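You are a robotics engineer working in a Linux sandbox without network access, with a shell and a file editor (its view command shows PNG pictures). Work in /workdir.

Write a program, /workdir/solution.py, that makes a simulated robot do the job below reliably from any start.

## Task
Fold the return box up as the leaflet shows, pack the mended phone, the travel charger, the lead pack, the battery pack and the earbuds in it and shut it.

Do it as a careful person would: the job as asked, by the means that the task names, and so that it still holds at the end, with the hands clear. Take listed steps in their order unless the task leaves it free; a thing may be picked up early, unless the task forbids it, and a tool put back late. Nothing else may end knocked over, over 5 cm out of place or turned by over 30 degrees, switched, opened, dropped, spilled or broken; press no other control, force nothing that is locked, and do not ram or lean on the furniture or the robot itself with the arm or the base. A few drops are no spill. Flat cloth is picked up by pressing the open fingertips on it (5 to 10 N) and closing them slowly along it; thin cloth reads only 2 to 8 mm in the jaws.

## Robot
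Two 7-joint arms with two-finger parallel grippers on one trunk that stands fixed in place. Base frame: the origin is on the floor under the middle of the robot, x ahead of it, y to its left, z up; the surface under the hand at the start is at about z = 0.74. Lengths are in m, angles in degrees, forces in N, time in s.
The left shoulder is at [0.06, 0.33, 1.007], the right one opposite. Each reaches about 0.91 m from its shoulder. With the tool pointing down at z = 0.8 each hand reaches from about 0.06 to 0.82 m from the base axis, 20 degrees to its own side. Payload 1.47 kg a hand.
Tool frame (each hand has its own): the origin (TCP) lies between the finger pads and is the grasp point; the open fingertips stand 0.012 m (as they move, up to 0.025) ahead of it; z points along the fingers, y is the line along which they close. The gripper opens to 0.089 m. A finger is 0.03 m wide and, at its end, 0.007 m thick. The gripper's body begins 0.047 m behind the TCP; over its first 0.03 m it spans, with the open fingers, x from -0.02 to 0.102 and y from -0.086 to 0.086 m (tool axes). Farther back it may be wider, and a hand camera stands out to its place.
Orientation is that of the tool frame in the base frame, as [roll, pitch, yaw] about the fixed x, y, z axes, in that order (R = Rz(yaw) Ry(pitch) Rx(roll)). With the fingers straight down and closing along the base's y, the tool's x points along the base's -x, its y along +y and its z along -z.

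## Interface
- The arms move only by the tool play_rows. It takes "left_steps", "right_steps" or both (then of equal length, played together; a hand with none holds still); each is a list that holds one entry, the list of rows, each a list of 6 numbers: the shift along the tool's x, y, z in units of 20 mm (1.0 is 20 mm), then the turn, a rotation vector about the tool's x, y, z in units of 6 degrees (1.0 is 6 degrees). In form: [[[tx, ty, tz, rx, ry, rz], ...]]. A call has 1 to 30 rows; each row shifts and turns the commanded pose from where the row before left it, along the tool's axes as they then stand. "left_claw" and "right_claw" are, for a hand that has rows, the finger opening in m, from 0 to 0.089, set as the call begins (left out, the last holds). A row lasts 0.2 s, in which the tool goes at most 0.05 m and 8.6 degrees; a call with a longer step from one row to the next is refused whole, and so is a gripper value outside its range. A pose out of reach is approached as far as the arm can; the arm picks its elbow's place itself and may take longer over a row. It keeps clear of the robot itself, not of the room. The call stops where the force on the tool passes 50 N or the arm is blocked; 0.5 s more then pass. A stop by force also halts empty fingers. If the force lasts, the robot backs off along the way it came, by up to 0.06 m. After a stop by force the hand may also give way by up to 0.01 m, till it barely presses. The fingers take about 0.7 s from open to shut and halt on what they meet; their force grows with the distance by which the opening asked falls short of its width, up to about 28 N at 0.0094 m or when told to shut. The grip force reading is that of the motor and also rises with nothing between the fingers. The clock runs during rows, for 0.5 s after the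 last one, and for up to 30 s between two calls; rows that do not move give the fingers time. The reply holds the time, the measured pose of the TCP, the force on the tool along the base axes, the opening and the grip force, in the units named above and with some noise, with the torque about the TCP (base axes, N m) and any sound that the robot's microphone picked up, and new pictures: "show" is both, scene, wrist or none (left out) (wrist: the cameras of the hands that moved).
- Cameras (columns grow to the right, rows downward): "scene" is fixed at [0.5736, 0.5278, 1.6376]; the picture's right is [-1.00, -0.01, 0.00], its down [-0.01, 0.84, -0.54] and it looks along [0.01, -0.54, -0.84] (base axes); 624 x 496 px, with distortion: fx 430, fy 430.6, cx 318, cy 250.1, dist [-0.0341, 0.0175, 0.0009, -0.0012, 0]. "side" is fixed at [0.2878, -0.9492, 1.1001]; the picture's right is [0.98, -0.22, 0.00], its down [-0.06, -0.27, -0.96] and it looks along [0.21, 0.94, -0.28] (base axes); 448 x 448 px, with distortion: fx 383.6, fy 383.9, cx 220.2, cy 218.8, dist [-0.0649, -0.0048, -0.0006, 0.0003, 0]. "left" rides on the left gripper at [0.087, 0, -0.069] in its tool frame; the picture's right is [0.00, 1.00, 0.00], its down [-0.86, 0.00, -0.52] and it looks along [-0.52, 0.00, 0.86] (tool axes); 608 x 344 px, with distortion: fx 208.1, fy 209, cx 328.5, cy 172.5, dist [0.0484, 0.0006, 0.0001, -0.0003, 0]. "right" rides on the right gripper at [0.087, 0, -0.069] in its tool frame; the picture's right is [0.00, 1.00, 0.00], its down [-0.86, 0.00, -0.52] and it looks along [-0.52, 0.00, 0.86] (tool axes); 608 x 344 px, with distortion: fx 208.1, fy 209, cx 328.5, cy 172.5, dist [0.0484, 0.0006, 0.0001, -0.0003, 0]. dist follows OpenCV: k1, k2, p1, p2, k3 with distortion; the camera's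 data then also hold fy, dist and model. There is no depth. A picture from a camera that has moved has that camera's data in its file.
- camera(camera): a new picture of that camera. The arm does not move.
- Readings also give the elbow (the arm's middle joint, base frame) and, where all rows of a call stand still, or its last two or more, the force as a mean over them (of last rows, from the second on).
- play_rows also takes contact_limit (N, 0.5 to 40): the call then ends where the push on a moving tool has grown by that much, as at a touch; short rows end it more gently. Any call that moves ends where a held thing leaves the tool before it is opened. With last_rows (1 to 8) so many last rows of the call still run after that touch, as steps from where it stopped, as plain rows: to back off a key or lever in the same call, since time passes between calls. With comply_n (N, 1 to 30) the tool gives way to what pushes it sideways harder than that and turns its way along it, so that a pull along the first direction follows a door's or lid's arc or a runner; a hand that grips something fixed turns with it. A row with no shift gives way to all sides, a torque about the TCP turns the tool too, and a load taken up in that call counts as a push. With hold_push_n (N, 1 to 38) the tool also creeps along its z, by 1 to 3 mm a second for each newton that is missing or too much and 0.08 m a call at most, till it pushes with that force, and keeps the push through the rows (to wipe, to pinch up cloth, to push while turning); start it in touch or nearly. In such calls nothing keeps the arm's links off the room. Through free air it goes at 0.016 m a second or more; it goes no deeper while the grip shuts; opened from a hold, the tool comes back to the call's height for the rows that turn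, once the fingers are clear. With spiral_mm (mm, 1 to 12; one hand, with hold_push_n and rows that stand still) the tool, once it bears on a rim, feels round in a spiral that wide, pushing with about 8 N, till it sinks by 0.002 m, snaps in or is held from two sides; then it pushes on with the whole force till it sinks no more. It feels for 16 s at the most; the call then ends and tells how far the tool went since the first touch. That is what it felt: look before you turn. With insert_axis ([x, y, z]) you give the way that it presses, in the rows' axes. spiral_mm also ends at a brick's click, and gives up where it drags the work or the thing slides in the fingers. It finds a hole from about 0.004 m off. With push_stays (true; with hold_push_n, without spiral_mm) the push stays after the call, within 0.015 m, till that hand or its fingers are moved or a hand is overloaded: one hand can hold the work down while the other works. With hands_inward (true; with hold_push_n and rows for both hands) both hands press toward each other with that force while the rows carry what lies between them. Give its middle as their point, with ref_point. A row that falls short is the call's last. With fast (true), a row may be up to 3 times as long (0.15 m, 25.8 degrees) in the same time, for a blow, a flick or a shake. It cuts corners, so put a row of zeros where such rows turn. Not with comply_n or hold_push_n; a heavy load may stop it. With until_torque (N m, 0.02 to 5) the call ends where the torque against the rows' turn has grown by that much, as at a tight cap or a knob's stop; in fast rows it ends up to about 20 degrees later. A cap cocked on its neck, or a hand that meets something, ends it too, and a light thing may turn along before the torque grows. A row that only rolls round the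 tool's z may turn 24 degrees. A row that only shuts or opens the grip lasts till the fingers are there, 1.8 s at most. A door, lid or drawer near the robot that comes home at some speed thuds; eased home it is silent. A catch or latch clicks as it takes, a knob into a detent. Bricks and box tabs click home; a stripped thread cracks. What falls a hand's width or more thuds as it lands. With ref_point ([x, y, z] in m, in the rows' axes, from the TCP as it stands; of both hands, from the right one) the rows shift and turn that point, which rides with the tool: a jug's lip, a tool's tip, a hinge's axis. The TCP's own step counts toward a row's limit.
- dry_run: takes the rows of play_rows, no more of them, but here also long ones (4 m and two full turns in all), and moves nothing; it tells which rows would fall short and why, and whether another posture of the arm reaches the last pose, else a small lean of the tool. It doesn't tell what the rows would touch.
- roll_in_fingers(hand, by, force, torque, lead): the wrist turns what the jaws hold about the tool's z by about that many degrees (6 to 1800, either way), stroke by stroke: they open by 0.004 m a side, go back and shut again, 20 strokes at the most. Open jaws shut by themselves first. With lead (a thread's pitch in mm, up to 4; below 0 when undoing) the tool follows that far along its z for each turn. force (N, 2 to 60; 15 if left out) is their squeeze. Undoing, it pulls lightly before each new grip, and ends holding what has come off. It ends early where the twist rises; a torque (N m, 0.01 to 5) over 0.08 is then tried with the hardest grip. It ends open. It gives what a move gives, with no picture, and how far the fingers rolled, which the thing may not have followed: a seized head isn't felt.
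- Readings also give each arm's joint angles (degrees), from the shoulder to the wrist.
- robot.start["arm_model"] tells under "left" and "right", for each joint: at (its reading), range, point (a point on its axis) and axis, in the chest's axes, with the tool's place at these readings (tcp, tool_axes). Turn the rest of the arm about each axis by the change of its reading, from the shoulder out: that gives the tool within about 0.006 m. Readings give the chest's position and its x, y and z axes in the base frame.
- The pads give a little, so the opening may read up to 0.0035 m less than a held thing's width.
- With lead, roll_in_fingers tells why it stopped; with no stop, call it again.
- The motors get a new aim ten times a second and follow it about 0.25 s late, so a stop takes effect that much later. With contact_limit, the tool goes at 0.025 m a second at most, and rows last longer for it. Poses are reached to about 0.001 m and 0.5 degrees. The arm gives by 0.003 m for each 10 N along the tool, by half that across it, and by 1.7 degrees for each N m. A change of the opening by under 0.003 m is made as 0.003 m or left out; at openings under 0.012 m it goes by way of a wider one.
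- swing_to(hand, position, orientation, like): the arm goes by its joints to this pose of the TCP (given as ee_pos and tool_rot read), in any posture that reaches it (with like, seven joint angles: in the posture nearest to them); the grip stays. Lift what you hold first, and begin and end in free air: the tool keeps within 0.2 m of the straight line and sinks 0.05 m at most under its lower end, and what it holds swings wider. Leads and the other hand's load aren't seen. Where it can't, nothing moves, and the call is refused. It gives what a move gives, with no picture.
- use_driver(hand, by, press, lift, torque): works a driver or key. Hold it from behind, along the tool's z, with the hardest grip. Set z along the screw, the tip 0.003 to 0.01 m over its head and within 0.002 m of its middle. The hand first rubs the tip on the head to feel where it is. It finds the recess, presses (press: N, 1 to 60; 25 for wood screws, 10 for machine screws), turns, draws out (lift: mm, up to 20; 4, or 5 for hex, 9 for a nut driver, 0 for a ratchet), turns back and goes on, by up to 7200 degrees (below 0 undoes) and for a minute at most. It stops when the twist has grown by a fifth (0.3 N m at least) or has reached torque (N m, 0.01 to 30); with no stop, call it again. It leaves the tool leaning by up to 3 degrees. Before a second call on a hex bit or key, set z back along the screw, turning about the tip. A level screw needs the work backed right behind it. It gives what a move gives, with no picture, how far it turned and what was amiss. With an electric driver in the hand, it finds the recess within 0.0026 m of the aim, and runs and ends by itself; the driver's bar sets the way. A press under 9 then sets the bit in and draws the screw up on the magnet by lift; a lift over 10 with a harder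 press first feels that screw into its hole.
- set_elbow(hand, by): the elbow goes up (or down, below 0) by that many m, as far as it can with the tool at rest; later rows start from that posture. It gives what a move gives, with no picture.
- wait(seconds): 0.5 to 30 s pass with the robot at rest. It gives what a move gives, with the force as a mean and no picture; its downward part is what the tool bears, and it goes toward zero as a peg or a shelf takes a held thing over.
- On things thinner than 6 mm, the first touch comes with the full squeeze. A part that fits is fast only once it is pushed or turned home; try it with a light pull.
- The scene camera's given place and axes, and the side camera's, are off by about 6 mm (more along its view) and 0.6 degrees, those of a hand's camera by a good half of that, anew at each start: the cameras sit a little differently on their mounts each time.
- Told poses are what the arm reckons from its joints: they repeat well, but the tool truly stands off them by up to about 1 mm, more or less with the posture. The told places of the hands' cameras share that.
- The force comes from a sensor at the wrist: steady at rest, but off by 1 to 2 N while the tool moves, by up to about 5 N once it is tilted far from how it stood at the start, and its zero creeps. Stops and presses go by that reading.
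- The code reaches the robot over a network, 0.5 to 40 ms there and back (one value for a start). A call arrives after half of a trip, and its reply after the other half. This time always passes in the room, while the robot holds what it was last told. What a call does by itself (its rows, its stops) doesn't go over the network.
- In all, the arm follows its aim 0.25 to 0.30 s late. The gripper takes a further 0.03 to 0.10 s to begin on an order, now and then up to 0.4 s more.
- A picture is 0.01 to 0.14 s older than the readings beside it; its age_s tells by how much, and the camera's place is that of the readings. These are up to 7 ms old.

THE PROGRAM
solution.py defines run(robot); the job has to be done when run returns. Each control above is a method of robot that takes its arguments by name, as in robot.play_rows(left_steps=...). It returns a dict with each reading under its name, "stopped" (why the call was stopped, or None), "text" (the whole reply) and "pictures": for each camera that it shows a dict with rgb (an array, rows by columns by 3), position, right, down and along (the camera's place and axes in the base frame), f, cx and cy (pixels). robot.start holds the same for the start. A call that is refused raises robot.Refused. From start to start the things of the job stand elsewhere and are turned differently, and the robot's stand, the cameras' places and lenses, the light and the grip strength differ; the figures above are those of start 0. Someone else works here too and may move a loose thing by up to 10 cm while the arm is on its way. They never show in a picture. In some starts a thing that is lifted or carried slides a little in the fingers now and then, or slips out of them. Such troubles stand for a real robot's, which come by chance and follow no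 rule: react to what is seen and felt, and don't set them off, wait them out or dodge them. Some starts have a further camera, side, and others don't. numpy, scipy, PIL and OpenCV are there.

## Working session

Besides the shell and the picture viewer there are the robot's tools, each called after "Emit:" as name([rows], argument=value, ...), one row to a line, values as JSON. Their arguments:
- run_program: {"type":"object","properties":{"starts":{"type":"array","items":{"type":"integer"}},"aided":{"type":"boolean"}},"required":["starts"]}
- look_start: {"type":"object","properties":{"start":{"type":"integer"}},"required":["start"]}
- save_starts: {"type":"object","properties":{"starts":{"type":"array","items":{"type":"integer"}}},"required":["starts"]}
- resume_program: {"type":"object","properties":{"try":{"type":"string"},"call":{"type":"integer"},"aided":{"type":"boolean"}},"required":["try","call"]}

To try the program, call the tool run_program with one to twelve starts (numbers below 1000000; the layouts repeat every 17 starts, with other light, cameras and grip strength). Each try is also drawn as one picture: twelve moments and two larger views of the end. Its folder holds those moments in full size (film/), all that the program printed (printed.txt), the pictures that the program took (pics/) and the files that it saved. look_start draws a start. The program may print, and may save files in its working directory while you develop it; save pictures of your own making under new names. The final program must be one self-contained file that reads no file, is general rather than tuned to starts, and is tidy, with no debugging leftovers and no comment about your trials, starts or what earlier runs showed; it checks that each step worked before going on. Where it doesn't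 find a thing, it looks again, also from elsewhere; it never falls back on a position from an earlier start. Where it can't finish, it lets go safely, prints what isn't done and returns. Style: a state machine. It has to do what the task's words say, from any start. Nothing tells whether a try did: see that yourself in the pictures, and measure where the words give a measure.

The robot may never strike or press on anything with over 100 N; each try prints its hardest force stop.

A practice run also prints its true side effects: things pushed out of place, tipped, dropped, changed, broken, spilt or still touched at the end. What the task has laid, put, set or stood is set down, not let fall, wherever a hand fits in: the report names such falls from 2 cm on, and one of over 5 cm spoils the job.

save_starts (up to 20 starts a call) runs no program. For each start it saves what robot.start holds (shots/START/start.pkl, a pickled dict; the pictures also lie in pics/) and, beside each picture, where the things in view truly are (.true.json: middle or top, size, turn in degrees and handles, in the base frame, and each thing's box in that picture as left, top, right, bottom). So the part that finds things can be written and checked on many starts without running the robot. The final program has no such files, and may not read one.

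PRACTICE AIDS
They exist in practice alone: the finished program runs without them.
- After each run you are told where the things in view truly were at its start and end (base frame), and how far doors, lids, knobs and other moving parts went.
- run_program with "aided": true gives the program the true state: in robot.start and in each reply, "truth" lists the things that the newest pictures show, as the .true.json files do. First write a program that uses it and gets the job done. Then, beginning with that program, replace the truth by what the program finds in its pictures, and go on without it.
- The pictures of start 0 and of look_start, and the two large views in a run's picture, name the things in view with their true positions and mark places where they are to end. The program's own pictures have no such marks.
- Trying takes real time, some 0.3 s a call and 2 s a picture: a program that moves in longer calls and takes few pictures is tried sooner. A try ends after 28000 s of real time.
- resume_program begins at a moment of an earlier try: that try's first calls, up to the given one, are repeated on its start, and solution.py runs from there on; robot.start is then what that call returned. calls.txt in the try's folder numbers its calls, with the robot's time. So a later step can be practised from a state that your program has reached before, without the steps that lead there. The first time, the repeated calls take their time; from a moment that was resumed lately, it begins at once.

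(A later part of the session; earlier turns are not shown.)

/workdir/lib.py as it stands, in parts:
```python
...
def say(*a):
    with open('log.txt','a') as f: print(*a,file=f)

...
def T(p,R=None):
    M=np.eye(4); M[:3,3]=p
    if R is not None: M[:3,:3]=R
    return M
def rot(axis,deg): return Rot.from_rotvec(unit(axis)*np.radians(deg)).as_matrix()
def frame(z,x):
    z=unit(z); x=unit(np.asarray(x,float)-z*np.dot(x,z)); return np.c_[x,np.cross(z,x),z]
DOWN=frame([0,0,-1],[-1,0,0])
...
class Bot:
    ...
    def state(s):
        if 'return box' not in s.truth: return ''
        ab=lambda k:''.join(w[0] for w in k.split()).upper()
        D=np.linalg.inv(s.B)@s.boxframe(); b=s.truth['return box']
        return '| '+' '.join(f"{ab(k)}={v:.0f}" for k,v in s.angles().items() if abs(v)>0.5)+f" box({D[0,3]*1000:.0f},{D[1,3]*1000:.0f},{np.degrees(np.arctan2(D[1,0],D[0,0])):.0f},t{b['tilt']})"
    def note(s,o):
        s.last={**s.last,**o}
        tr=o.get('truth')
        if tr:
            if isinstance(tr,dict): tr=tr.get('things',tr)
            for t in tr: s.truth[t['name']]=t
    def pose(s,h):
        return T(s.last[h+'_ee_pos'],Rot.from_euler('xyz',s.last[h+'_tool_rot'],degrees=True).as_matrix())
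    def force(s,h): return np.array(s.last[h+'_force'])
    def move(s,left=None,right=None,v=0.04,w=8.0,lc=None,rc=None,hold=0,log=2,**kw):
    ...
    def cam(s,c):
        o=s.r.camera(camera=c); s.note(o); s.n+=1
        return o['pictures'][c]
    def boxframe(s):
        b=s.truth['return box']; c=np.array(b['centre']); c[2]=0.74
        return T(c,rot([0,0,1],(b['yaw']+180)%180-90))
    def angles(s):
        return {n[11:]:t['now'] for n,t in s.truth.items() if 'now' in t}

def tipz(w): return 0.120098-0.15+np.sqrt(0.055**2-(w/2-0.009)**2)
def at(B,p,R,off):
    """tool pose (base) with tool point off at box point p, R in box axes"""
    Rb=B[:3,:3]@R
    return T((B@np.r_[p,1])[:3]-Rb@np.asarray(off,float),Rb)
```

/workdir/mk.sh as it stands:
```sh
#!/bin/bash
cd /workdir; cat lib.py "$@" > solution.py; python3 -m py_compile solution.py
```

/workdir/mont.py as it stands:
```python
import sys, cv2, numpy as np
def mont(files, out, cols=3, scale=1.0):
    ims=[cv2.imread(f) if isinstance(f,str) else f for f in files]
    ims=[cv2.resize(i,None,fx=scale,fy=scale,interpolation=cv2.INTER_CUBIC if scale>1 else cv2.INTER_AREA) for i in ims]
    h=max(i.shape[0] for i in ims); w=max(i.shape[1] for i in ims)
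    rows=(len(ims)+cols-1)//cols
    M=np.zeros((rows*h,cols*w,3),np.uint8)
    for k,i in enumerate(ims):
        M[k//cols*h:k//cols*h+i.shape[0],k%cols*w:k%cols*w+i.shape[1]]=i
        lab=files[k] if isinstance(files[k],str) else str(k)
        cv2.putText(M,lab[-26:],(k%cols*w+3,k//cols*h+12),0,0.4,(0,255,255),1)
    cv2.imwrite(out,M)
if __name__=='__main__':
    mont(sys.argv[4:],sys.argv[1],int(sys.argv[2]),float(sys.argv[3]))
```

```bash
cd /workdir; cat > exp/e3.py <<'E'
def run(robot):
    b=Bot(robot)
    B=b.B
    yaw=b.truth['return box']['yaw']
    tip=[0,0,tipz(0)]
    RL=frame([0,-0.25,-1],[-1,-0.1,0])
    if yaw==-93:
        RR=frame([0,0,-1],[0,1,0]); w=0; e=[0.015,0,tipz(0)]
    else:
        w=0.089; RR=rot([1,0,0],2.5)@DOWN; e=[0,-w/2,tipz(w)]
    b.move(left=at(B,[0,0.085,0.05],RL,tip),right=at(B,[0,-0.168,0.05],RR,e),lc=0,rc=w,log=0)
    b.move(left=at(B,[0,0.085,0.005],RL,tip),right=at(B,[0,-0.165,0.005],RR,e),log=0)
    b.move(left=b.cmd['left'],hold=6,hold_push_n=20,push_stays=True,insert_axis=list(RL.T@[0,0,-1]),log=0)
    b.cmd['right']=b.pose('right')
    for r,z0 in ((0.044,-0.0007),(0.042,-0.0007),(0.040,-0.001)):
        b.move(right=at(B,[0,-0.163,z0],RR,e),show='wrist')
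        b.move(right=at(B,[0,-0.1115-r,z0],RR,e))
        b.move(right=[at(B,[0,-0.1115-r*np.cos(np.radians(a)),z0+r*np.sin(np.radians(a))],RR,e) for a in (5,12,20)])
        if b.angles()['right side']>10: break
        b.move(right=at(B,[0,-0.17,0.02],RR,e),log=0)
    else: return
    b.move(right=[at(B,[0,-0.1115-r*np.cos(np.radians(a)),z0+r*np.sin(np.radians(a))],RR,e) for a in (30,40,50)])
    b.move(right=at(B,[0,-0.17,0.02],RR,e),hold=3)
    if b.angles()['right side']<5: return
    say('push')
    b.move(right=at(B,[0,-0.165,0.002],RR,e),log=0)
    b.move(right=[at(B,[0,v,z],RR,e) for v,z in ((-0.157,0.002),(-0.15,0.008),(-0.143,0.015),(-0.135,0.02))],v=0.005,hold=2)
    b.move(right=at(B,[0,-0.165,0.015],RR,e),hold=3,v=0.02)
    for v,z in ((-0.112,0.03),(-0.16,0.03),(-0.09,0.025),(-0.15,0.03),(-0.075,0.012),(-0.15,0.03)):
        b.move(right=at(B,[0,v,z],RR,e),v=0.015,hold=3)
    for i in range(2):
        b.note(robot.wait(seconds=2+i*3)); say(b.state())
E
./mk.sh exp/e3.py
```

```text
(no output)
```

Emit:
run_program(starts=[3,15], aided=true)

```text
start 3: the program ran to its end; ended at 40 s after 23 calls; force stops 1, the hardest at 50 N; side effects: px box is still touched; picture: runs/007_start3/film.png
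truly, at the start (base frame, m): return box middle [0.49, 0.008, 0.741], turned -93.0 degrees; mended phone middle [0.486, 0.217, 0.748], turned 61.0 degrees; return box inside top [0.491, 0.008, 0.743], turned -93.0 degrees; travel charger middle [0.617, 0.27, 0.751], turned -141.0 degrees; lead pack middle [0.46, -0.296, 0.75], turned -52.0 degrees; battery pack middle [0.602, -0.211, 0.748], turned 92.0 degrees; earbuds middle [0.601, -0.31, 0.751], turned -92.0 degrees; return box left front ear middle [0.41, 0.148, 0.741], turned to -0.0 degrees (shut 90.0, open 0.0); return box left side middle [0.498, 0.143, 0.741], turned to 0.0 degrees (shut 90.0, open 0.0); return box front wall middle [0.405, 0.013, 0.741], turned to -0.0 degrees (shut 90.0, open 0.0); return box right front ear middle [0.395, -0.122, 0.741], turned to -0.0 degrees (shut 90.0, open 0.0); return box wall top middle [0.378, 0.014, 0.741], turned to -0.0 degrees (shut 90.0, open 0.0); return box right side middle [0.482, -0.127, 0.741], turned to 0.0 degrees (shut 90.0, open 0.0); return box left back ear middle [0.582, 0.138, 0.741], turned to 0.0 degrees (shut 90.0, open 0.0); return box inner wall middle [0.351, 0.016, 0.741], turned to -0.0 degrees (shut 90.0, open 0.0); return box back wall middle [0.575, 0.003, 0.741], turned to -0.0 degrees (shut 90.0, open 0.0)
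truly, at the end (base frame, m): return box middle [0.495, 0.014, 0.741], turned -93.0 degrees; mended phone middle [0.486, 0.217, 0.748], turned 61.0 degrees; return box inside top [0.497, 0.014, 0.743], turned -93.0 degrees; travel charger middle [0.617, 0.27, 0.751], turned -141.0 degrees; lead pack middle [0.46, -0.296, 0.75], turned -52.0 degrees; battery pack middle [0.602, -0.211, 0.748], turned 92.0 degrees; earbuds middle [0.601, -0.31, 0.751], turned -92.0 degrees; return box left side middle [0.503, 0.149, 0.742], turned to 0.3 degrees (shut 90.0, open 0.0); return box right side middle [0.487, -0.119, 0.751], turned to 23.5 degrees (shut 90.0, open 0.0); return box left front ear middle [0.416, 0.154, 0.742], turned to 0.2 degrees (shut 90.0, open 0.0); return box left back ear middle [0.588, 0.144, 0.742], turned to 0.2 degrees (shut 90.0, open 0.0); return box right front ear middle [0.4, -0.113, 0.751], turned to -0.0 degrees (shut 90.0, open 0.0); return box right back ear middle [0.572, -0.123, 0.751], turned to 0.1 degrees (shut 90.0, open 0.0); return box front wall middle [0.41, 0.02, 0.742], turned to 0.0 degrees (shut 90.0, open 0.0); return box back wall middle [0.58, 0.009, 0.741], turned to 0.0 degrees (shut 90.0, open 0.0); return box wall top middle [0.383, 0.021, 0.742], turned to -0.0 degrees (shut 90.0, open 0.0)
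truly, parts that move: return box left front ear turns from 90 (shut) to 0 (open) degrees: -0 at the start, -0 to 0.2 on the way, 0.2 at the end; return box left side turns from 90 (shut) to 0 (open) degrees: 0 at the start, 0 to 0.3 on the way, 0.3 at the end; return box front wall turns from 90 (shut) to 0 (open) degrees: -0 at the start, -0 to -0 on the way, 0 at the end; return box right front ear turns from 90 (shut) to 0 (open) degrees: -0 at the start, -0 to -0 on the way, -0 at the end; return box wall top turns from 90 (shut) to 0 (open) degrees: -0 at the start, -0 to -0 on the way, -0 at the end; return box right side turns from 90 (shut) to 0 (open) degrees: 0 at the start, 0 to 54 on the way, 23.5 at the end; return box left back ear turns from 90 (shut) to 0 (open) degrees: 0 at the start, 0 to 0.3 on the way, 0.2 at the end; return box inner wall turns from 90 (shut) to 0 (open) degrees: -0 at the start, -0 to -0 on the way, -0 at the end

start 15: the program ran to its end; ended at 39 s after 23 calls; force stops 0; side effects: px box is still touched; picture: runs/007_start15/film.png
truly, at the start (base frame, m): return box middle [0.513, 0.022, 0.741], turned -104.0 degrees; mended phone middle [0.46, 0.274, 0.748], turned 76.0 degrees; return box inside top [0.515, 0.021, 0.743], turned -104.0 degrees; travel charger middle [0.59, 0.218, 0.751], turned 82.0 degrees; lead pack middle [0.48, -0.278, 0.75], turned -96.0 degrees; battery pack middle [0.609, -0.32, 0.748], turned -118.0 degrees; earbuds middle [0.558, -0.21, 0.751], turned 178.0 degrees; return box right back ear middle [0.562, -0.13, 0.741], turned to 0.0 degrees (shut 90.0, open 0.0); return box right side middle [0.48, -0.109, 0.741], turned to 0.0 degrees (shut 90.0, open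 0.0); return box left front ear middle [0.462, 0.174, 0.741], turned to -0.0 degrees (shut 90.0, open 0.0); return box right lid wing middle [0.645, -0.141, 0.741], turned to 0.0 degrees (shut 90.0, open 0.0); return box right front ear middle [0.395, -0.087, 0.741], turned to -0.0 degrees (shut 90.0, open 0.0); return box left side middle [0.547, 0.153, 0.741], turned to 0.0 degrees (shut 90.0, open 0.0); return box inner wall middle [0.379, 0.056, 0.741], turned to -0.0 degrees (shut 90.0, open 0.0); return box wall top middle [0.405, 0.05, 0.741], turned to -0.0 degrees (shut 90.0, open 0.0); return box front wall middle [0.431, 0.043, 0.741], turned to -0.0 degrees (shut 90.0, open 0.0)
truly, at the end (base frame, m): return box middle [0.518, 0.023, 0.741], turned -105.0 degrees; mended phone middle [0.46, 0.274, 0.748], turned 76.0 degrees; return box inside top [0.52, 0.022, 0.743], turned -105.0 degrees; travel charger middle [0.59, 0.218, 0.751], turned 82.0 degrees; lead pack middle [0.48, -0.278, 0.75], turned -96.0 degrees; battery pack middle [0.609, -0.32, 0.748], turned -118.0 degrees; earbuds middle [0.558, -0.21, 0.751], turned 178.0 degrees; return box right side middle [0.485, -0.107, 0.749], turned to 19.4 degrees (shut 90.0, open 0.0); return box left side middle [0.552, 0.153, 0.742], turned to 0.3 degrees (shut 90.0, open 0.0); return box right front ear middle [0.4, -0.085, 0.749], turned to -0.0 degrees (shut 90.0, open 0.0); return box right back ear middle [0.567, -0.128, 0.749], turned to 0.0 degrees (shut 90.0, open 0.0); return box left back ear middle [0.634, 0.132, 0.742], turned to 0.1 degrees (shut 90.0, open 0.0); return box left front ear middle [0.468, 0.175, 0.742], turned to -0.0 degrees (shut 90.0, open 0.0); return box front wall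 middle [0.436, 0.044, 0.742], turned to 0.0 degrees (shut 90.0, open 0.0); return box back wall middle [0.601, 0.001, 0.741], turned to 0.1 degrees (shut 90.0, open 0.0); return box wall top middle [0.41, 0.051, 0.742], turned to -0.0 degrees (shut 90.0, open 0.0)
truly, parts that move: return box right back ear turns from 90 (shut) to 0 (open) degrees: 0 at the start, 0 to 0 on the way, 0 at the end; return box right side turns from 90 (shut) to 0 (open) degrees: 0 at the start, 0 to 45.1 on the way, 19.4 at the end; return box left front ear turns from 90 (shut) to 0 (open) degrees: -0 at the start, -0 to -0 on the way, -0 at the end; return box right lid wing turns from 90 (shut) to 0 (open) degrees: 0 at the start, 0 to 0 on the way, 0 at the end; return box right front ear turns from 90 (shut) to 0 (open) degrees: -0 at the start, -0 to -0 on the way, -0 at the end; return box left side turns from 90 (shut) to 0 (open) degrees: 0 at the start, 0 to 0.3 on the way, 0.3 at the end; return box inner wall turns from 90 (shut) to 0 (open) degrees: -0 at the start, -0 to -0 on the way, -0 at the end; return box wall top turns from 90 (shut) to 0 (open) degrees: -0 at the start, -0 to -0 on the way, -0 at the end
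```

```bash
cd /workdir; for d in $(ls -d runs/* | tail -2); do echo $d; cat $d/log.txt | sed 's/L([^R]*R(/R(/'; done
```

```text
runs/007_start15
#4 t=5.9 R(0.1,-118.3,1.8) e0.7 F(-0.7,-0.3,2.2) w89 |  box(2,-0,-1,t0)
#5 t=6.7 R(0.1,-113.3,1.6) e2.2 F(-0.7,-4.5,3.1) w89 |  box(2,-0,-1,t0)
#6 t=7.9 R(-0.0,-108.1,16.5) e0.4 F(-0.1,-0.1,-0.3) w89 |  box(2,-0,-1,t0)
#8 t=9.5 R(0.5,-118.6,1.9) e0.9 F(0.5,0.2,1.9) w89 |  box(2,-0,-1,t0)
#9 t=10.3 R(-0.2,-113.3,1.6) e4.1 F(-0.8,-6.4,4.4) w89 |  box(2,-0,-1,t0)
#10 t=11.4 R(0.1,-111.4,12.7) e5.5 F(0.5,-6.1,-1.4) w89 | RS=14 box(3,-0,-1,t0)
#11 t=12.5 R(0.5,-99.4,33.4) e5.2 F(-0.9,-8.7,4.5) w89 | RS=42 box(3,1,-1,t0)
#12 t=13.8 R(-0.4,-125.2,22.1) e0.6 F(0.0,0.7,0.1) w89 | RS=16 box(3,1,-1,t0)
push
#14 t=17.1 R(2.1,-97.3,23.4) e7.0 F(-0.4,-10.2,5.7) w89 | RS=45 box(5,2,-1,t0)
#15 t=18.6 R(-0.2,-119.8,16.8) e0.8 F(0.0,0.0,0.2) w89 | RS=19 box(5,2,-1,t0)
#16 t=20.5 R(-0.5,-67.6,32.5) e0.9 F(-0.1,0.5,0.2) w89 | RS=19 box(5,2,-1,t0)
#17 t=22.4 R(-0.9,-115.4,31.8) e0.9 F(-0.2,0.0,0.4) w89 | RS=19 box(5,2,-1,t0)
#18 t=24.6 R(0.2,-45.6,27.1) e0.3 F(-0.6,0.2,0.3) w89 | RS=19 box(5,2,-1,t0)
#19 t=26.7 R(-0.6,-105.2,32.0) e0.8 F(-0.1,0.3,-0.5) w89 | RS=19 box(5,2,-1,t0)
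#20 t=29.0 R(-0.3,-30.4,14.2) e0.5 F(-0.4,0.0,0.0) w89 | RS=19 box(5,2,-1,t0)
#21 t=31.3 R(-0.2,-105.2,31.9) e0.4 F(0.0,0.3,0.1) w89 | RS=19 box(5,2,-1,t0)
| RS=19 box(5,2,-1,t0)
| RS=19 box(5,2,-1,t0)
runs/007_start3
#4 t=6.7 R(0.3,-177.2,-0.4) e0.9 F(-0.6,-0.1,1.4) w0 |  box(1,-1,-0,t0)
#5 t=7.5 R(-0.0,-173.4,-0.3) e2.8 F(-1.0,-5.0,2.2) w0 |  box(1,-1,-0,t0)
#6 t=8.7 R(0.3,-166.7,14.6) e1.3 F(0.5,1.5,0.2) w0 |  box(1,-1,-0,t0)
#8 t=10.3 R(0.4,-177.1,-0.6) e1.0 F(0.1,-0.3,1.4) w0 |  box(2,-1,-0,t0)
#9 t=11.2 R(-0.5,-173.2,-0.4) e4.6 F(-2.4,-7.0,5.0) w0 |  box(2,-1,-0,t0)
#10 t=12.3 R(-0.6,-171.6,11.6) e5.8 F(0.7,-8.0,-1.7) w0 | RS=14 box(2,-1,-0,t0)
#11 t=13.5 R(-0.0,-160.1,31.9) e6.4 F(-1.9,-10.4,4.7) w0 | RS=42 box(2,0,-0,t0)
#12 t=14.9 R(-0.3,-184.1,20.2) e1.0 F(0.1,0.1,-0.1) w0 | RS=16 box(2,0,-0,t0)
push
#14 t=18.2 R(1.7,-152.8,21.9) e3.7 F(0.6,-6.3,3.6) w0 | RS=54 box(3,1,-0,t0)
#15 t=19.8 R(-0.0,-178.8,15.5) e1.3 F(0.2,0.0,0.0) w0 | RS=24 box(4,1,-0,t0)
#16 t=21.0 R(1.8,-163.2,23.1) e0.0 F(0.3,0.7,0.3) w0 stops so far: 1, the hardest at 50 N stopped in row 4 (left hand): the force on the tool passed its limit at 50 N (the readings are from after the  | RS=24 box(5,6,-0,t0)
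#17 t=22.4 R(-1.1,-176.1,29.6) e1.4 F(0.2,0.0,0.1) w0 stops so far: 1, the hardest at 50 N | RS=24 box(5,6,-0,t0)
#18 t=24.6 R(-0.1,-106.3,24.3) e1.3 F(-0.0,0.1,0.1) w0 stops so far: 1, the hardest at 50 N | RS=24 box(5,6,-0,t0)
#19 t=26.8 R(-0.9,-166.2,29.7) e1.4 F(0.1,0.1,0.0) w0 stops so far: 1, the hardest at 50 N | RS=24 box(5,6,-0,t0)
#20 t=29.2 R(-0.7,-91.4,11.5) e1.4 F(0.1,0.0,-0.1) w0 stops so far: 1, the hardest at 50 N | RS=24 box(5,6,-0,t0)
#21 t=31.5 R(0.2,-166.1,29.3) e1.2 F(0.0,0.0,-0.2) w0 stops so far: 1, the hardest at 50 N | RS=24 box(5,6,-0,t0)
| RS=24 box(5,6,-0,t0)
| RS=24 box(5,6,-0,t0)
```

```bash
cd /workdir; cat > exp/e4.py <<'E'
def run(robot):
    b=Bot(robot)
    B=b.B
    tip=[0,0,tipz(0)]
    RL=frame([0,-0.2,-1],[-1,-0.1,0])
    RR=frame([0,0.5,-1],[0,1,0]); e=[0.015,0,tipz(0)]
    b.move(left=at(B,[0,0.085,0.01],RL,tip),right=at(B,[0,-0.165,0.03],RR,e),log=0)
    b.move(left=at(B,[0,0.085,0.004],RL,tip),right=at(B,[0,-0.165,0.0085],RR,e),log=0,show='wrist')
    b.move(left=b.cmd['left'],hold=6,hold_push_n=20,push_stays=True,insert_axis=list(RL.T@[0,0,-1]),log=0)
    b.cmd['right']=b.pose('right')
    def P(a,r=0.039):
        c,s=np.cos(np.radians(a)),np.sin(np.radians(a))
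        return at(B,[0,-0.1115-r*c-0.0015*s,0.0015+r*s-0.0015*c],RR,e)
    def rep():
        a=np.radians(b.angles()['right side']); F=B[:3,:3].T@b.force('right')
        p=(np.linalg.inv(B)@b.pose('right')@np.r_[e,1])[:3]*1000
        D=(np.linalg.inv(B)@b.boxframe())[:3,3]*1000
        say(f"ang {np.degrees(a):.1f} Ft {-(F[1]*np.sin(a)+F[2]*np.cos(a)):.1f} Fr {-F[1]*np.cos(a)+F[2]*np.sin(a):.1f} edge v{p[1]-D[1]+111.5:.1f} z{p[2]:.1f}")
    cur=12
    for goals in ([30,50,70,90,70,50,35],[70,90,120,100,80,60],[120,150,130,110,90,75],[150,170,150,120,100,85]):
        for g in goals:
            o=b.move(right=[P(a) for a in np.linspace(cur,g,int(abs(g-cur)/10)+2)[1:]],hold=2,log=0); cur=g; rep()
            if o['stopped']: say(o['stopped']); return
        say('--')
    b.note(robot.wait(seconds=5)); rep()
E
./mk.sh exp/e4.py; cat runs/007_start3/calls.txt | sed -n 14,16p
```

```text
14 18.2 s play_rows
15 19.8 s play_rows
16 21.0 s play_rows
```

Emit:
resume_program(try="007_start3", call=15, aided=true)

```text
start 3: the program ran to its end; ended at 71 s after 29 calls; force stops 1, the hardest at 50 N; side effects: px box is still touched; picture: runs/008_start3/film.png
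truly, at the start (base frame, m): return box middle [0.49, 0.008, 0.741], turned -93.0 degrees; mended phone middle [0.486, 0.217, 0.748], turned 61.0 degrees; return box inside top [0.491, 0.008, 0.743], turned -93.0 degrees; travel charger middle [0.617, 0.27, 0.751], turned -141.0 degrees; lead pack middle [0.46, -0.296, 0.75], turned -52.0 degrees; battery pack middle [0.602, -0.211, 0.748], turned 92.0 degrees; earbuds middle [0.601, -0.31, 0.751], turned -92.0 degrees; return box left front ear middle [0.41, 0.148, 0.741], turned to -0.0 degrees (shut 90.0, open 0.0); return box left side middle [0.498, 0.143, 0.741], turned to 0.0 degrees (shut 90.0, open 0.0); return box front wall middle [0.405, 0.013, 0.741], turned to -0.0 degrees (shut 90.0, open 0.0); return box right front ear middle [0.395, -0.122, 0.741], turned to -0.0 degrees (shut 90.0, open 0.0); return box wall top middle [0.378, 0.014, 0.741], turned to -0.0 degrees (shut 90.0, open 0.0); return box right side middle [0.482, -0.127, 0.741], turned to 0.0 degrees (shut 90.0, open 0.0); return box left back ear middle [0.582, 0.138, 0.741], turned to 0.0 degrees (shut 90.0, open 0.0); return box inner wall middle [0.351, 0.016, 0.741], turned to -0.0 degrees (shut 90.0, open 0.0); return box back wall middle [0.575, 0.003, 0.741], turned to -0.0 degrees (shut 90.0, open 0.0)
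truly, at the end (base frame, m): return box middle [0.497, 0.008, 0.741], turned -93.0 degrees; mended phone middle [0.486, 0.217, 0.748], turned 61.0 degrees; return box inside top [0.499, 0.008, 0.743], turned -93.0 degrees; travel charger middle [0.617, 0.27, 0.751], turned -141.0 degrees; lead pack middle [0.46, -0.296, 0.75], turned -52.0 degrees; battery pack middle [0.602, -0.211, 0.748], turned 92.0 degrees; earbuds middle [0.601, -0.31, 0.751], turned -92.0 degrees; return box right side middle [0.491, -0.105, 0.765], turned to 84.6 degrees (shut 90.0, open 0.0); return box left side middle [0.505, 0.143, 0.742], turned to 0.3 degrees (shut 90.0, open 0.0); return box right front ear middle [0.406, -0.113, 0.764], turned to -25.4 degrees (shut 90.0, open 0.0); return box right back ear middle [0.572, -0.121, 0.764], turned to -25.5 degrees (shut 90.0, open 0.0); return box left back ear middle [0.589, 0.138, 0.742], turned to 0.1 degrees (shut 90.0, open 0.0); return box left front ear middle [0.418, 0.148, 0.742], turned to -0.0 degrees (shut 90.0, open 0.0); return box front wall middle [0.412, 0.013, 0.742], turned to 0.0 degrees (shut 90.0, open 0.0); return box back wall middle [0.582, 0.003, 0.741], turned to 0.1 degrees (shut 90.0, open 0.0); return box wall top middle [0.385, 0.015, 0.742], turned to -0.0 degrees (shut 90.0, open 0.0)
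truly, parts that move: return box left front ear turns from 90 (shut) to 0 (open) degrees: -0 at the start, -0 to -0 on the way, -0 at the end; return box left side turns from 90 (shut) to 0 (open) degrees: 0 at the start, 0 to 0.3 on the way, 0.3 at the end; return box front wall turns from 90 (shut) to 0 (open) degrees: -0 at the start, -0 to -0 on the way, 0 at the end; return box right front ear turns from 90 (shut) to 0 (open) degrees: -0 at the start, -55.7 to -0 on the way, -25.4 at the end; return box wall top turns from 90 (shut) to 0 (open) degrees: -0 at the start, -0 to -0 on the way, -0 at the end; return box right side turns from 90 (shut) to 0 (open) degrees: 0 at the start, 0 to 154.2 on the way, 84.6 at the end; return box left back ear turns from 90 (shut) to 0 (open) degrees: 0 at the start, 0 to 0.1 on the way, 0.1 at the end; return box inner wall turns from 90 (shut) to 0 (open) degrees: -0 at the start, -0 to -0 on the way, -0 at the end
```

```bash
cd /workdir; for d in $(ls -d runs/* | tail -1); do echo $d; cat $d/log.txt ; done
```

```text
runs/008_start3
ang 34.6 Ft 1.3 Fr 1.9 edge v-34.3 z19.3
ang 50.4 Ft 2.6 Fr -0.2 edge v-25.9 z29.8
ang 67.4 Ft 3.3 Fr -0.4 edge v-14.9 z36.5
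ang 88.0 Ft 2.9 Fr -1.5 edge v-1.5 z39.9
ang 68.5 Ft 1.3 Fr 0.7 edge v-14.2 z36.9
ang 51.0 Ft 0.2 Fr 0.4 edge v-25.9 z29.4
ang 43.3 Ft -0.2 Fr 0.1 edge v-32.3 z21.9
--
ang 69.3 Ft 1.5 Fr 0.6 edge v-14.1 z37.4
ang 88.7 Ft 2.8 Fr -0.3 edge v-1.0 z40.5
ang 117.4 Ft 2.6 Fr -1.0 edge v17.9 z36.4
ang 98.6 Ft 1.3 Fr 1.0 edge v5.4 z40.3
ang 78.7 Ft 0.6 Fr 0.2 edge v-8.1 z39.5
ang 60.3 Ft 0.1 Fr 0.2 edge v-19.9 z33.9
--
ang 119.3 Ft 2.4 Fr -0.2 edge v18.9 z35.9
ang 142.9 Ft 10.9 Fr 0.5 edge v31.4 z25.7
ang 129.4 Ft 1.6 Fr 0.9 edge v24.7 z32.3
ang 108.6 Ft 1.3 Fr -0.5 edge v11.9 z38.5
ang 89.1 Ft 0.8 Fr 0.0 edge v-1.3 z40.0
ang 74.7 Ft 0.2 Fr 0.0 edge v-10.7 z38.6
--
ang 143.3 Ft 9.9 Fr 0.7 edge v31.7 z25.3
ang 154.2 Ft 24.9 Fr 1.4 edge v35.9 z19.5
ang 147.4 Ft 3.5 Fr 0.2 edge v33.5 z23.6
ang 118.0 Ft 1.0 Fr 0.6 edge v18.2 z36.4
ang 98.7 Ft 0.4 Fr 0.4 edge v5.7 z40.1
ang 84.6 Ft -0.1 Fr 0.3 edge v-4.0 z40.3
--
ang 84.6 Ft -0.2 Fr 0.3 edge v-3.9 z40.2
```

```bash
cd /workdir; cat > tools.py <<'E'
import numpy as np, cv2, json, pickle, glob
from lib import *
def project(pic,P):
    P=np.asarray(P,float); d=P-np.array(pic['position'])
    z=d@np.array(pic['along']); x=d@np.array(pic['right'])/z; y=d@np.array(pic['down'])/z
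    k1,k2,p1,p2,k3=pic['dist']; r2=x*x+y*y; f=1+r2*(k1+r2*(k2+r2*k3))
    u=pic['f']*(x*f+2*p1*x*y+p2*(r2+2*x*x))+pic['cx']; v=pic['fy']*(y*f+p1*(r2+2*y*y)+2*p2*x*y)+pic['cy']
    bad=(z<=0.01)|(r2>4)
    return np.stack([np.where(bad,-1e4,u),np.where(bad,-1e4,v)],-1)
def loadpic(png):
    p=json.load(open(png[:-4]+'.json')); p['rgb']=cv2.imread(png)[...,::-1].copy(); return p
def truth(s):
    seen={}
    for f in glob.glob(f'shots/{s}/pics/*.true.json'):
        for t in json.load(open(f))['things']: seen[t['name']]=t
    return seen
def boxT(s):
    b=truth(s)['return box']; c=np.array(b['centre']); c[2]=0.74
    return T(c,rot([0,0,1],b['yaw']+90))
def rectify(pic,B,ur,vr,res,z=0.0):
    u,v=np.meshgrid(np.arange(ur[1],ur[0],-res),np.arange(vr[1],vr[0],-res),indexing='ij')
    P=np.stack([u,v,0*u+z,0*u+1],-1)@B.T
    m=project(pic,P[...,:3]).astype(np.float32)
    return cv2.remap(pic['rgb'],m[...,0],m[...,1],cv2.INTER_LINEAR)
E
python3 - <<'E'
from tools import *
from mont import mont
ims=[]
for s in range(17):
    B=boxT(s); o=T(B[:3,3])
    st=pickle.load(open(f'shots/{s}/start.pkl','rb'))
    im=rectify(st['pictures']['scene'],o,(-0.25,0.48),(-0.5,0.5),0.002)[...,::-1].copy()
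    cv2.putText(im,f"{s}: {B[0,3]:.2f},{B[1,3]:.2f} yaw {np.degrees(np.arctan2(B[1,0],B[0,0])):.0f}",(30,14),0,0.5,(0,255,0),1)
    ims.append(im)
mont(ims,'v/a.png',4,1)
E
```

```text
(no output)
```

View /workdir/v/a.png

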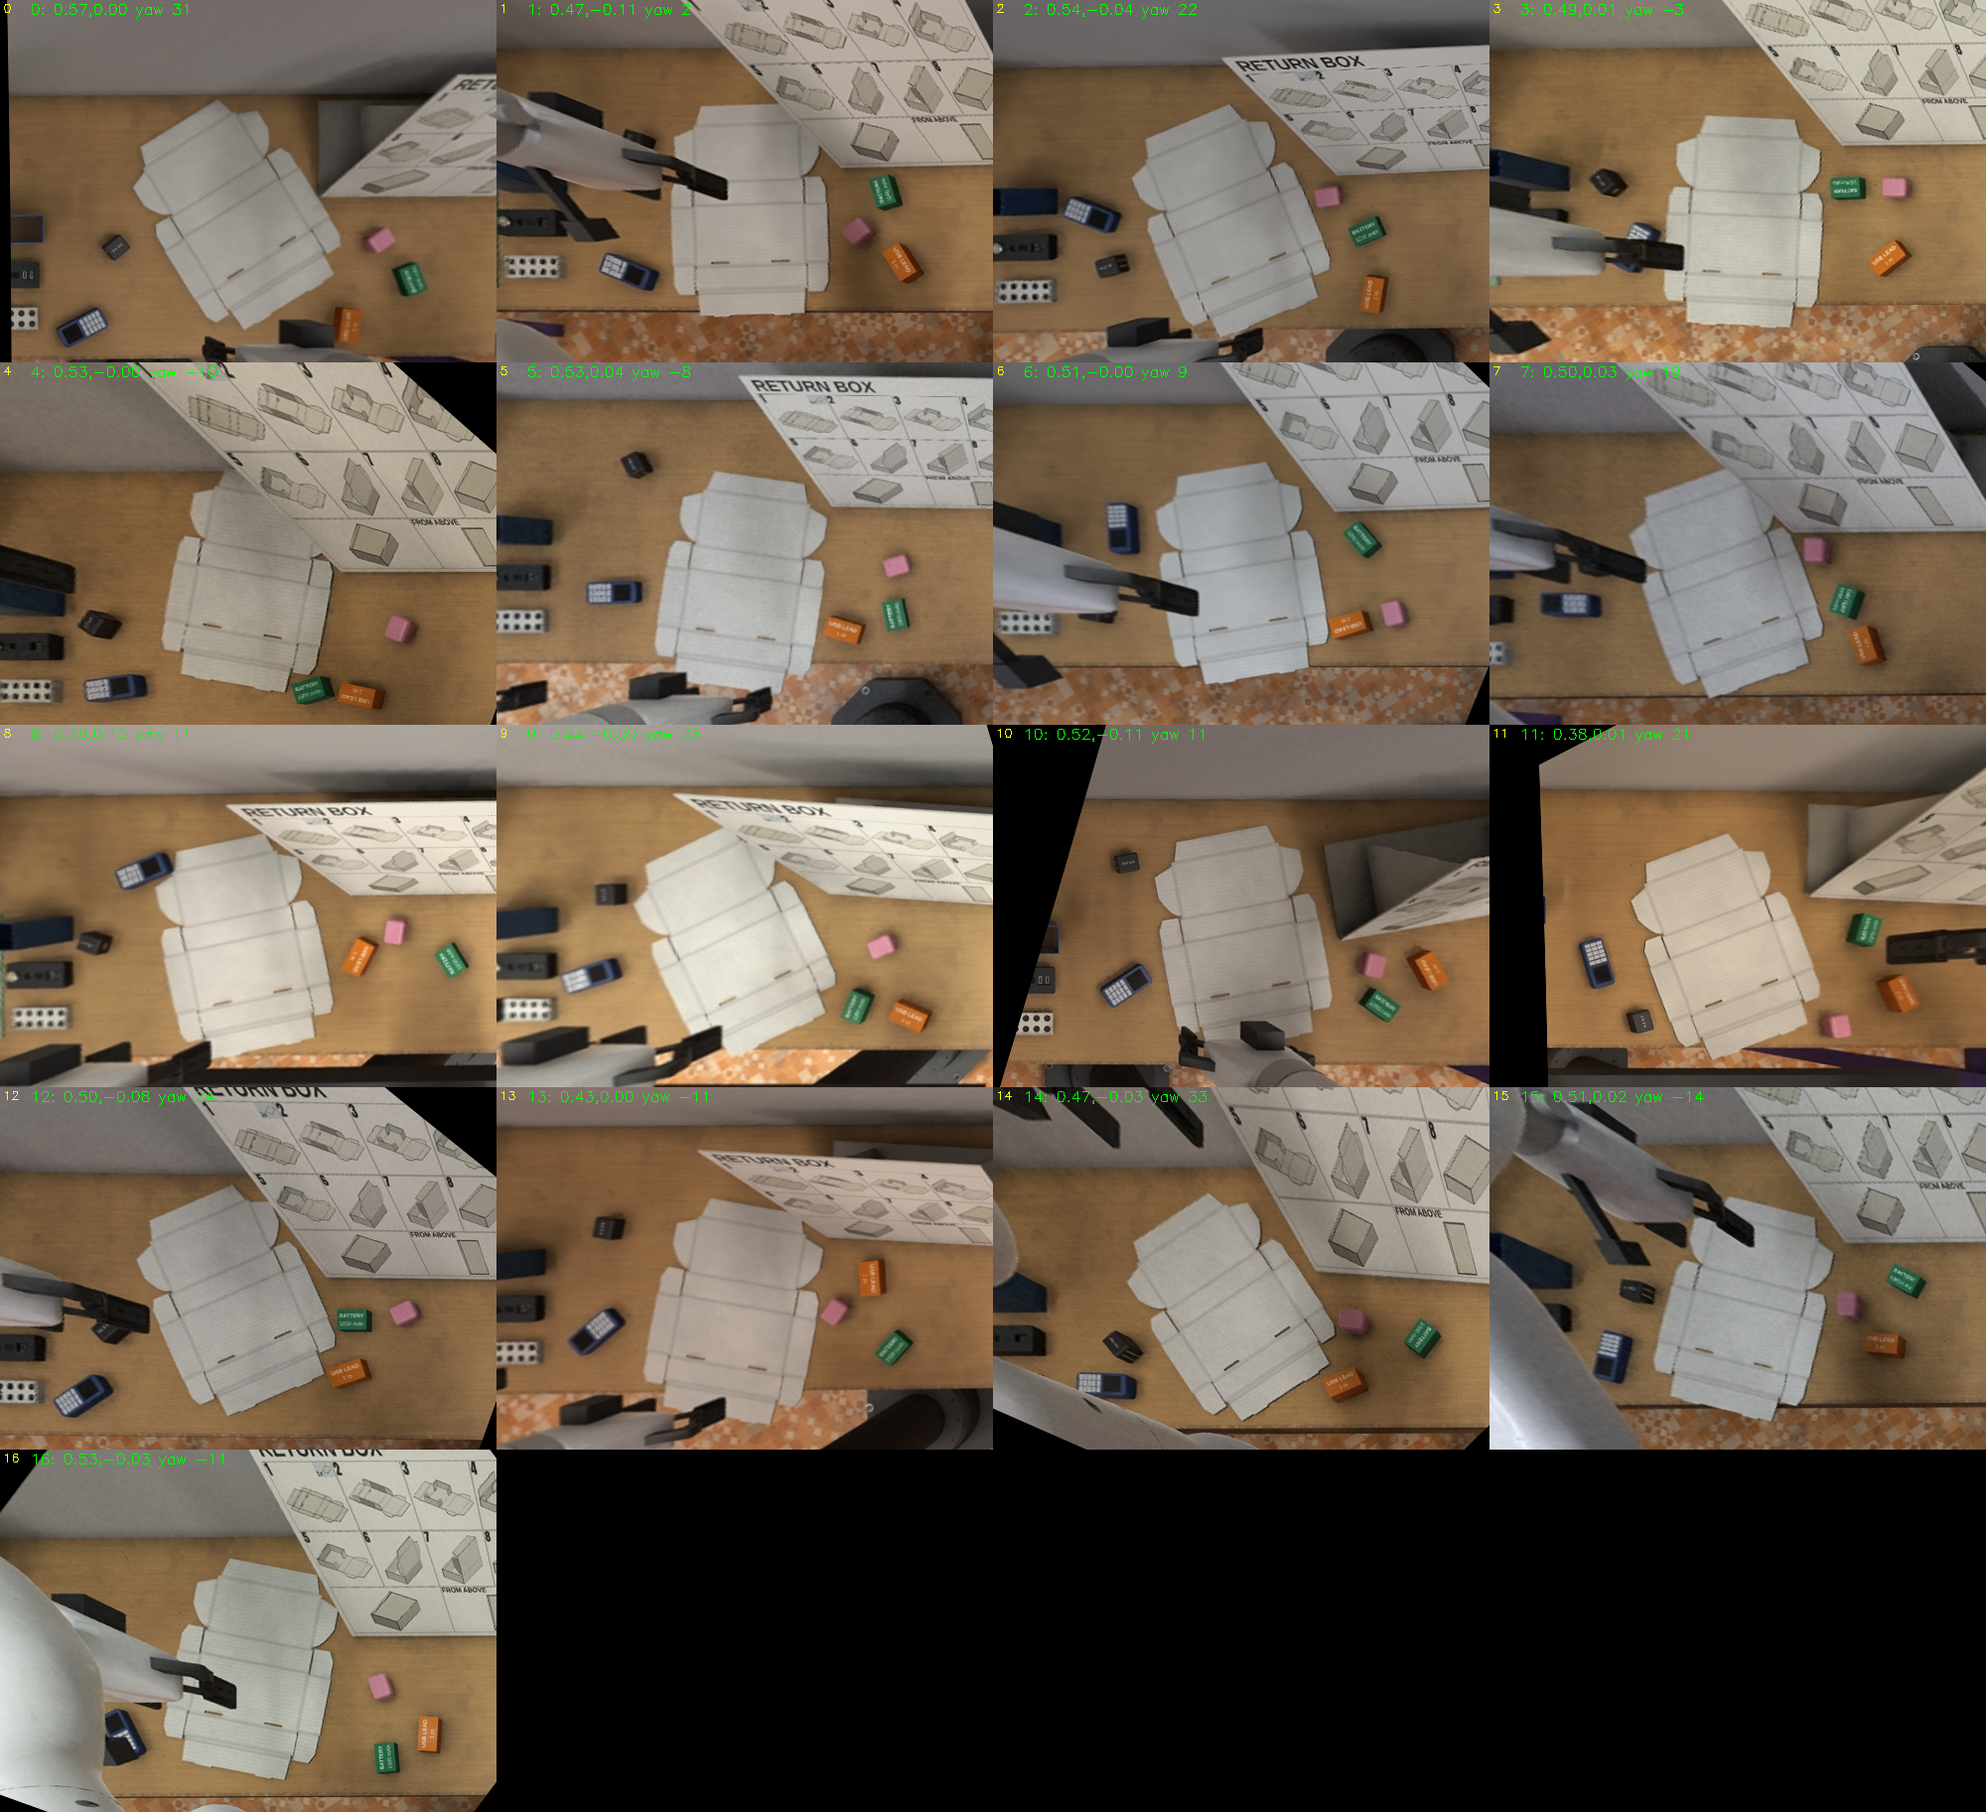

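```bash
cd /workdir; python3 - <<'E'
from tools import *
B=boxT(3)
R='runs/002_start3/pics/'
ims=[]
res=0.0004
def grid(im,ur,vr):
    im=im[...,::-1].copy()
    for u in np.arange(-0.16,0.281,0.02):
        y=int(round((ur[1]-u)/res)); 
        if 0<=y<im.shape[0]:
            cv2.putText(im,f"{u*1000:.0f}",(0,y),0,0.4,(255,0,0),1)
            for v in np.arange(-0.16,0.161,0.02):
                x=int(round((vr[1]-v)/res)); cv2.drawMarker(im,(x,y),(0,0,255),cv2.MARKER_CROSS,5,1)
    for v in np.arange(-0.16,0.161,0.02):
        x=int(round((vr[1]-v)/res)); cv2.putText(im,f"{v*1000:.0f}",(x-10,10),0,0.4,(255,0,0),1)
    return im
ur=(-0.175,0.275); vr=(-0.01,0.175)
for f in ('003_left','004_left','006_left','007_left'):
    ims.append(grid(rectify(loadpic(R+f+'.png'),B,ur,vr,res,0.0027),ur,vr))
cv2.imwrite('v/a.png',np.hstack(ims))
E
```

```text
(no output)
```

View /workdir/v/a.png

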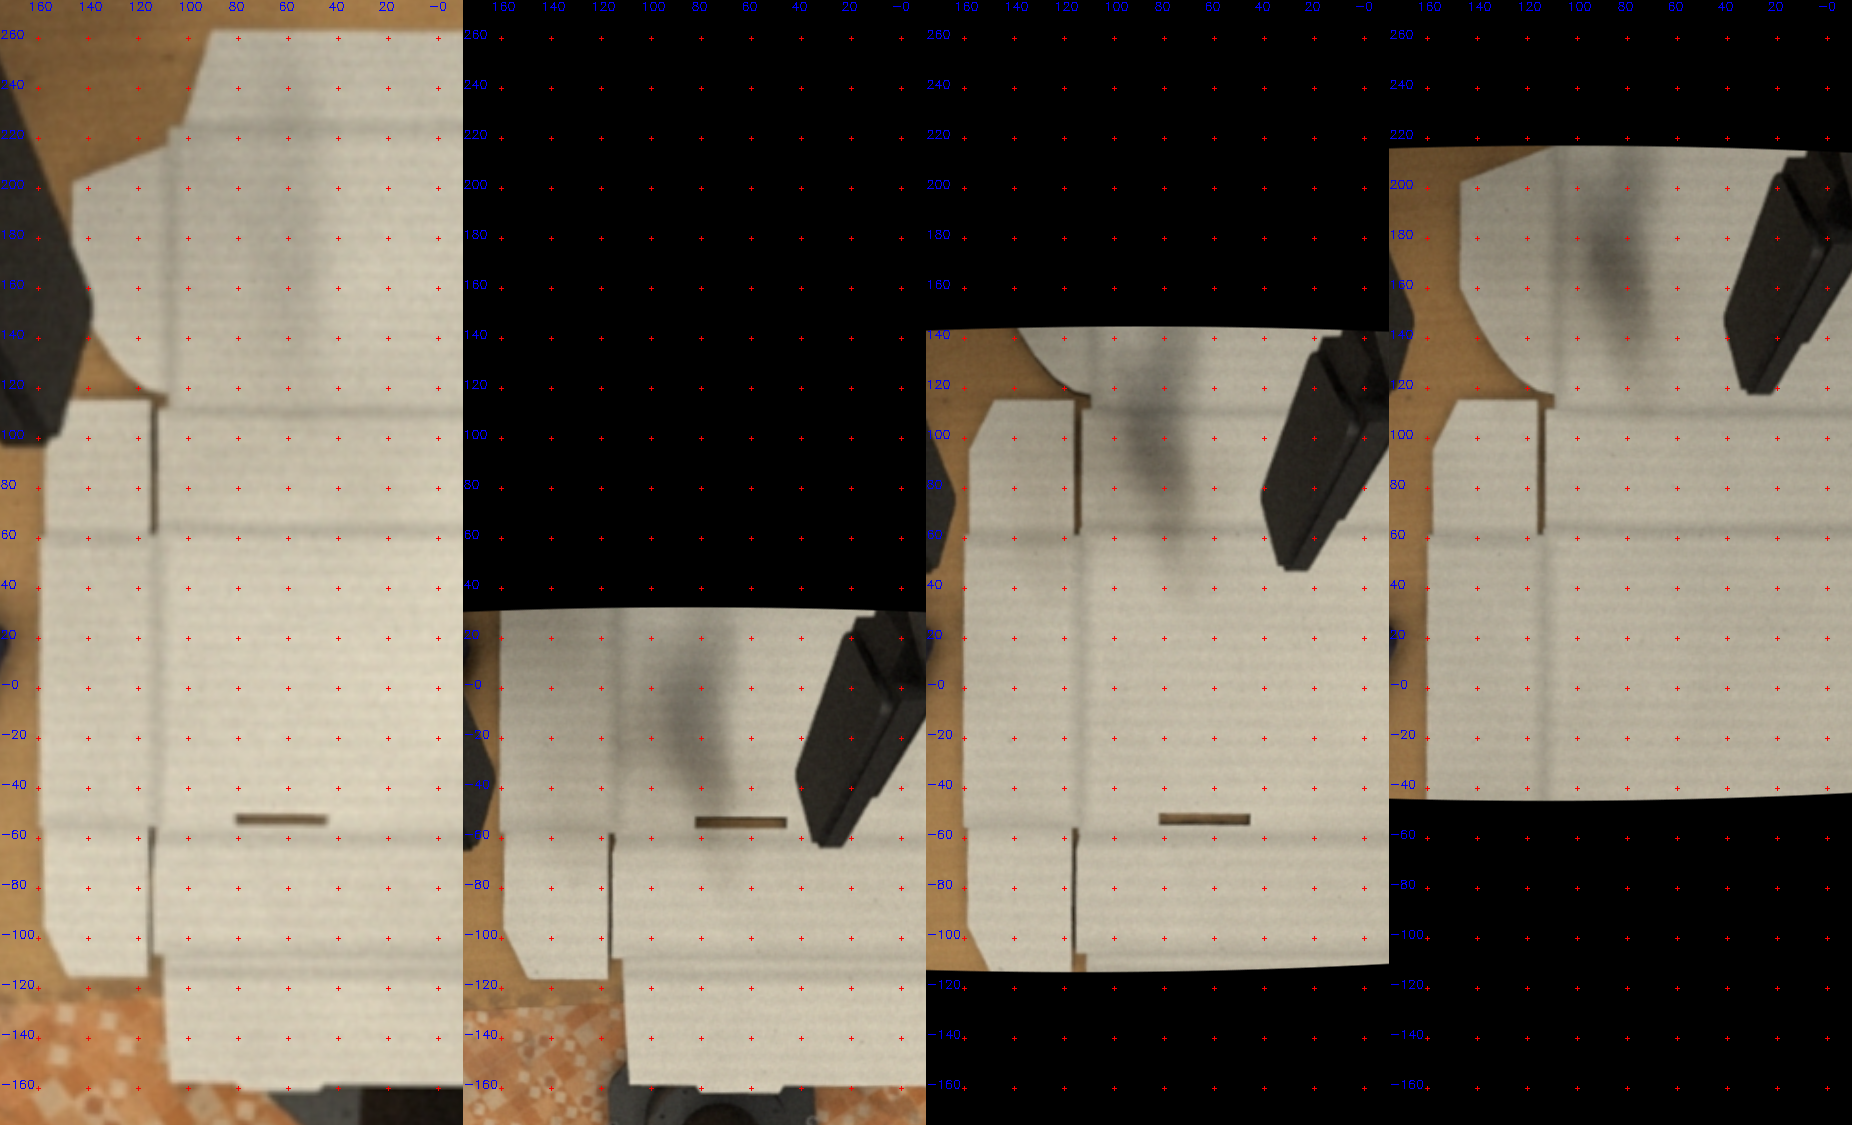

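```bash
cd /workdir; cat > exp/e5.py <<'E'
def run(robot):
    b=Bot(robot)
    B=b.B
    yaw=b.truth['return box']['yaw']
    tip=[0,0,tipz(0)]
    if yaw==-93:
        R=DOWN@rot([0,1,0],31.1)
        def cam(c): return T(np.array(c)-R@[0.087,0,-0.069],R)
        H=frame([0,-1,0],[-1,0,0])
        b.move(left=T([0.42,0.2,0.9],frame([0,-1,-0.5],[-1,0,0])),right=cam([0.42,-0.15,1.12]))
        b.move(left=T([0.42,-0.03,0.87],H))
        b.move(right=cam([0.42,0.0,1.12]),show='wrist'); say(b.pose('left').tolist())
        b.move(right=cam([0.42,0.08,1.12]),lc=0.0,hold=3,show='wrist'); say(b.pose('left').tolist())
        H=frame([0,-1,0],[0,0,-1])
        b.move(left=T([0.42,-0.03,0.87],H),right=cam([0.42,-0.02,1.06]),show='wrist'); say(b.pose('left').tolist())
        for w in (0.04,0.089):
            b.move(left=T([0.42,-0.03,0.87],H),right=cam([0.42,-0.02,1.06]),lc=w,hold=4,show='wrist'); say(b.pose('left').tolist())
        return
    RH=frame([0,0.2,-1],[-1,0,0])
    RR=frame([0,0,-1],[0,-1,0]); e=[0.015,0,tipz(0)]
    u=0.178; h=0.1075
    b.move(right=at(B,[u,-0.07,0.08],RH,tip),left=at(B,[u,0.155,0.08],RR,e),lc=0,rc=0,log=0)
    b.move(right=at(B,[u,-0.07,0.005],RH,tip),left=at(B,[u,0.155,0.005],RR,e),log=0,show='both')
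    b.move(right=b.cmd['right'],hold=6,hold_push_n=20,push_stays=True,insert_axis=list(RH.T@[0,0,-1]),log=0)
    b.cmd['left']=b.pose('left')
    r=0.038-0.006; z0=-0.0007
    b.move(left=at(B,[u,0.153,z0],RR,e))
    b.move(left=at(B,[u,h+r,z0],RR,e))
    b.move(left=[at(B,[u,h+r*np.cos(np.radians(a)),z0+r*np.sin(np.radians(a))],RR,e) for a in (5,12,20,30,40,50,60)])
    RR=frame([0,-0.5,-1],[0,-1,0])
    b.move(left=[at(B,[u,0.16,0.03],RR,e),at(B,[u,0.153,0.009],RR,e)])
    def P(a,r=0.031):
        c,s=np.cos(np.radians(a)),np.sin(np.radians(a))
        return at(B,[u,h+r*c+0.0015*s,0.0015+r*s-0.0015*c],RR if a<120 else frame([0,-0.5*(170-min(a,170))/50-0.1*(min(a,170)-120)/50,-1],[0,-1,0]),e)
    def rep():
        a=np.radians(b.angles()['left lid wing']); F=B[:3,:3].T@b.force('left')
        p=(np.linalg.inv(B)@b.pose('left')@np.r_[e,1])[:3]*1000
        say(f"cmd {cur} ang {np.degrees(a):.1f} Ft {-(-F[1]*np.sin(a)+F[2]*np.cos(a)):.1f} Fr {F[1]*np.cos(a)+F[2]*np.sin(a):.1f} edge v{p[1]-107.5:.1f} z{p[2]:.1f}",b.state())
    cur=14
    for goals in ([120,50],[120,'w',50],[150,60],[165,70],[172,70],[180,70],[190,'w',70]):
        for g in goals:
            if g=='w':
                b.note(robot.wait(seconds=8)); rep(); continue
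            o=b.move(left=[P(a) for a in np.linspace(cur,g,int(abs(g-cur)/10)+2)[1:]],hold=1,log=0); cur=g; rep()
            if o['stopped']: say(o['stopped']); return
    b.note(robot.wait(seconds=8)); rep()
E
./mk.sh exp/e5.py
```

```text
(no output)
```

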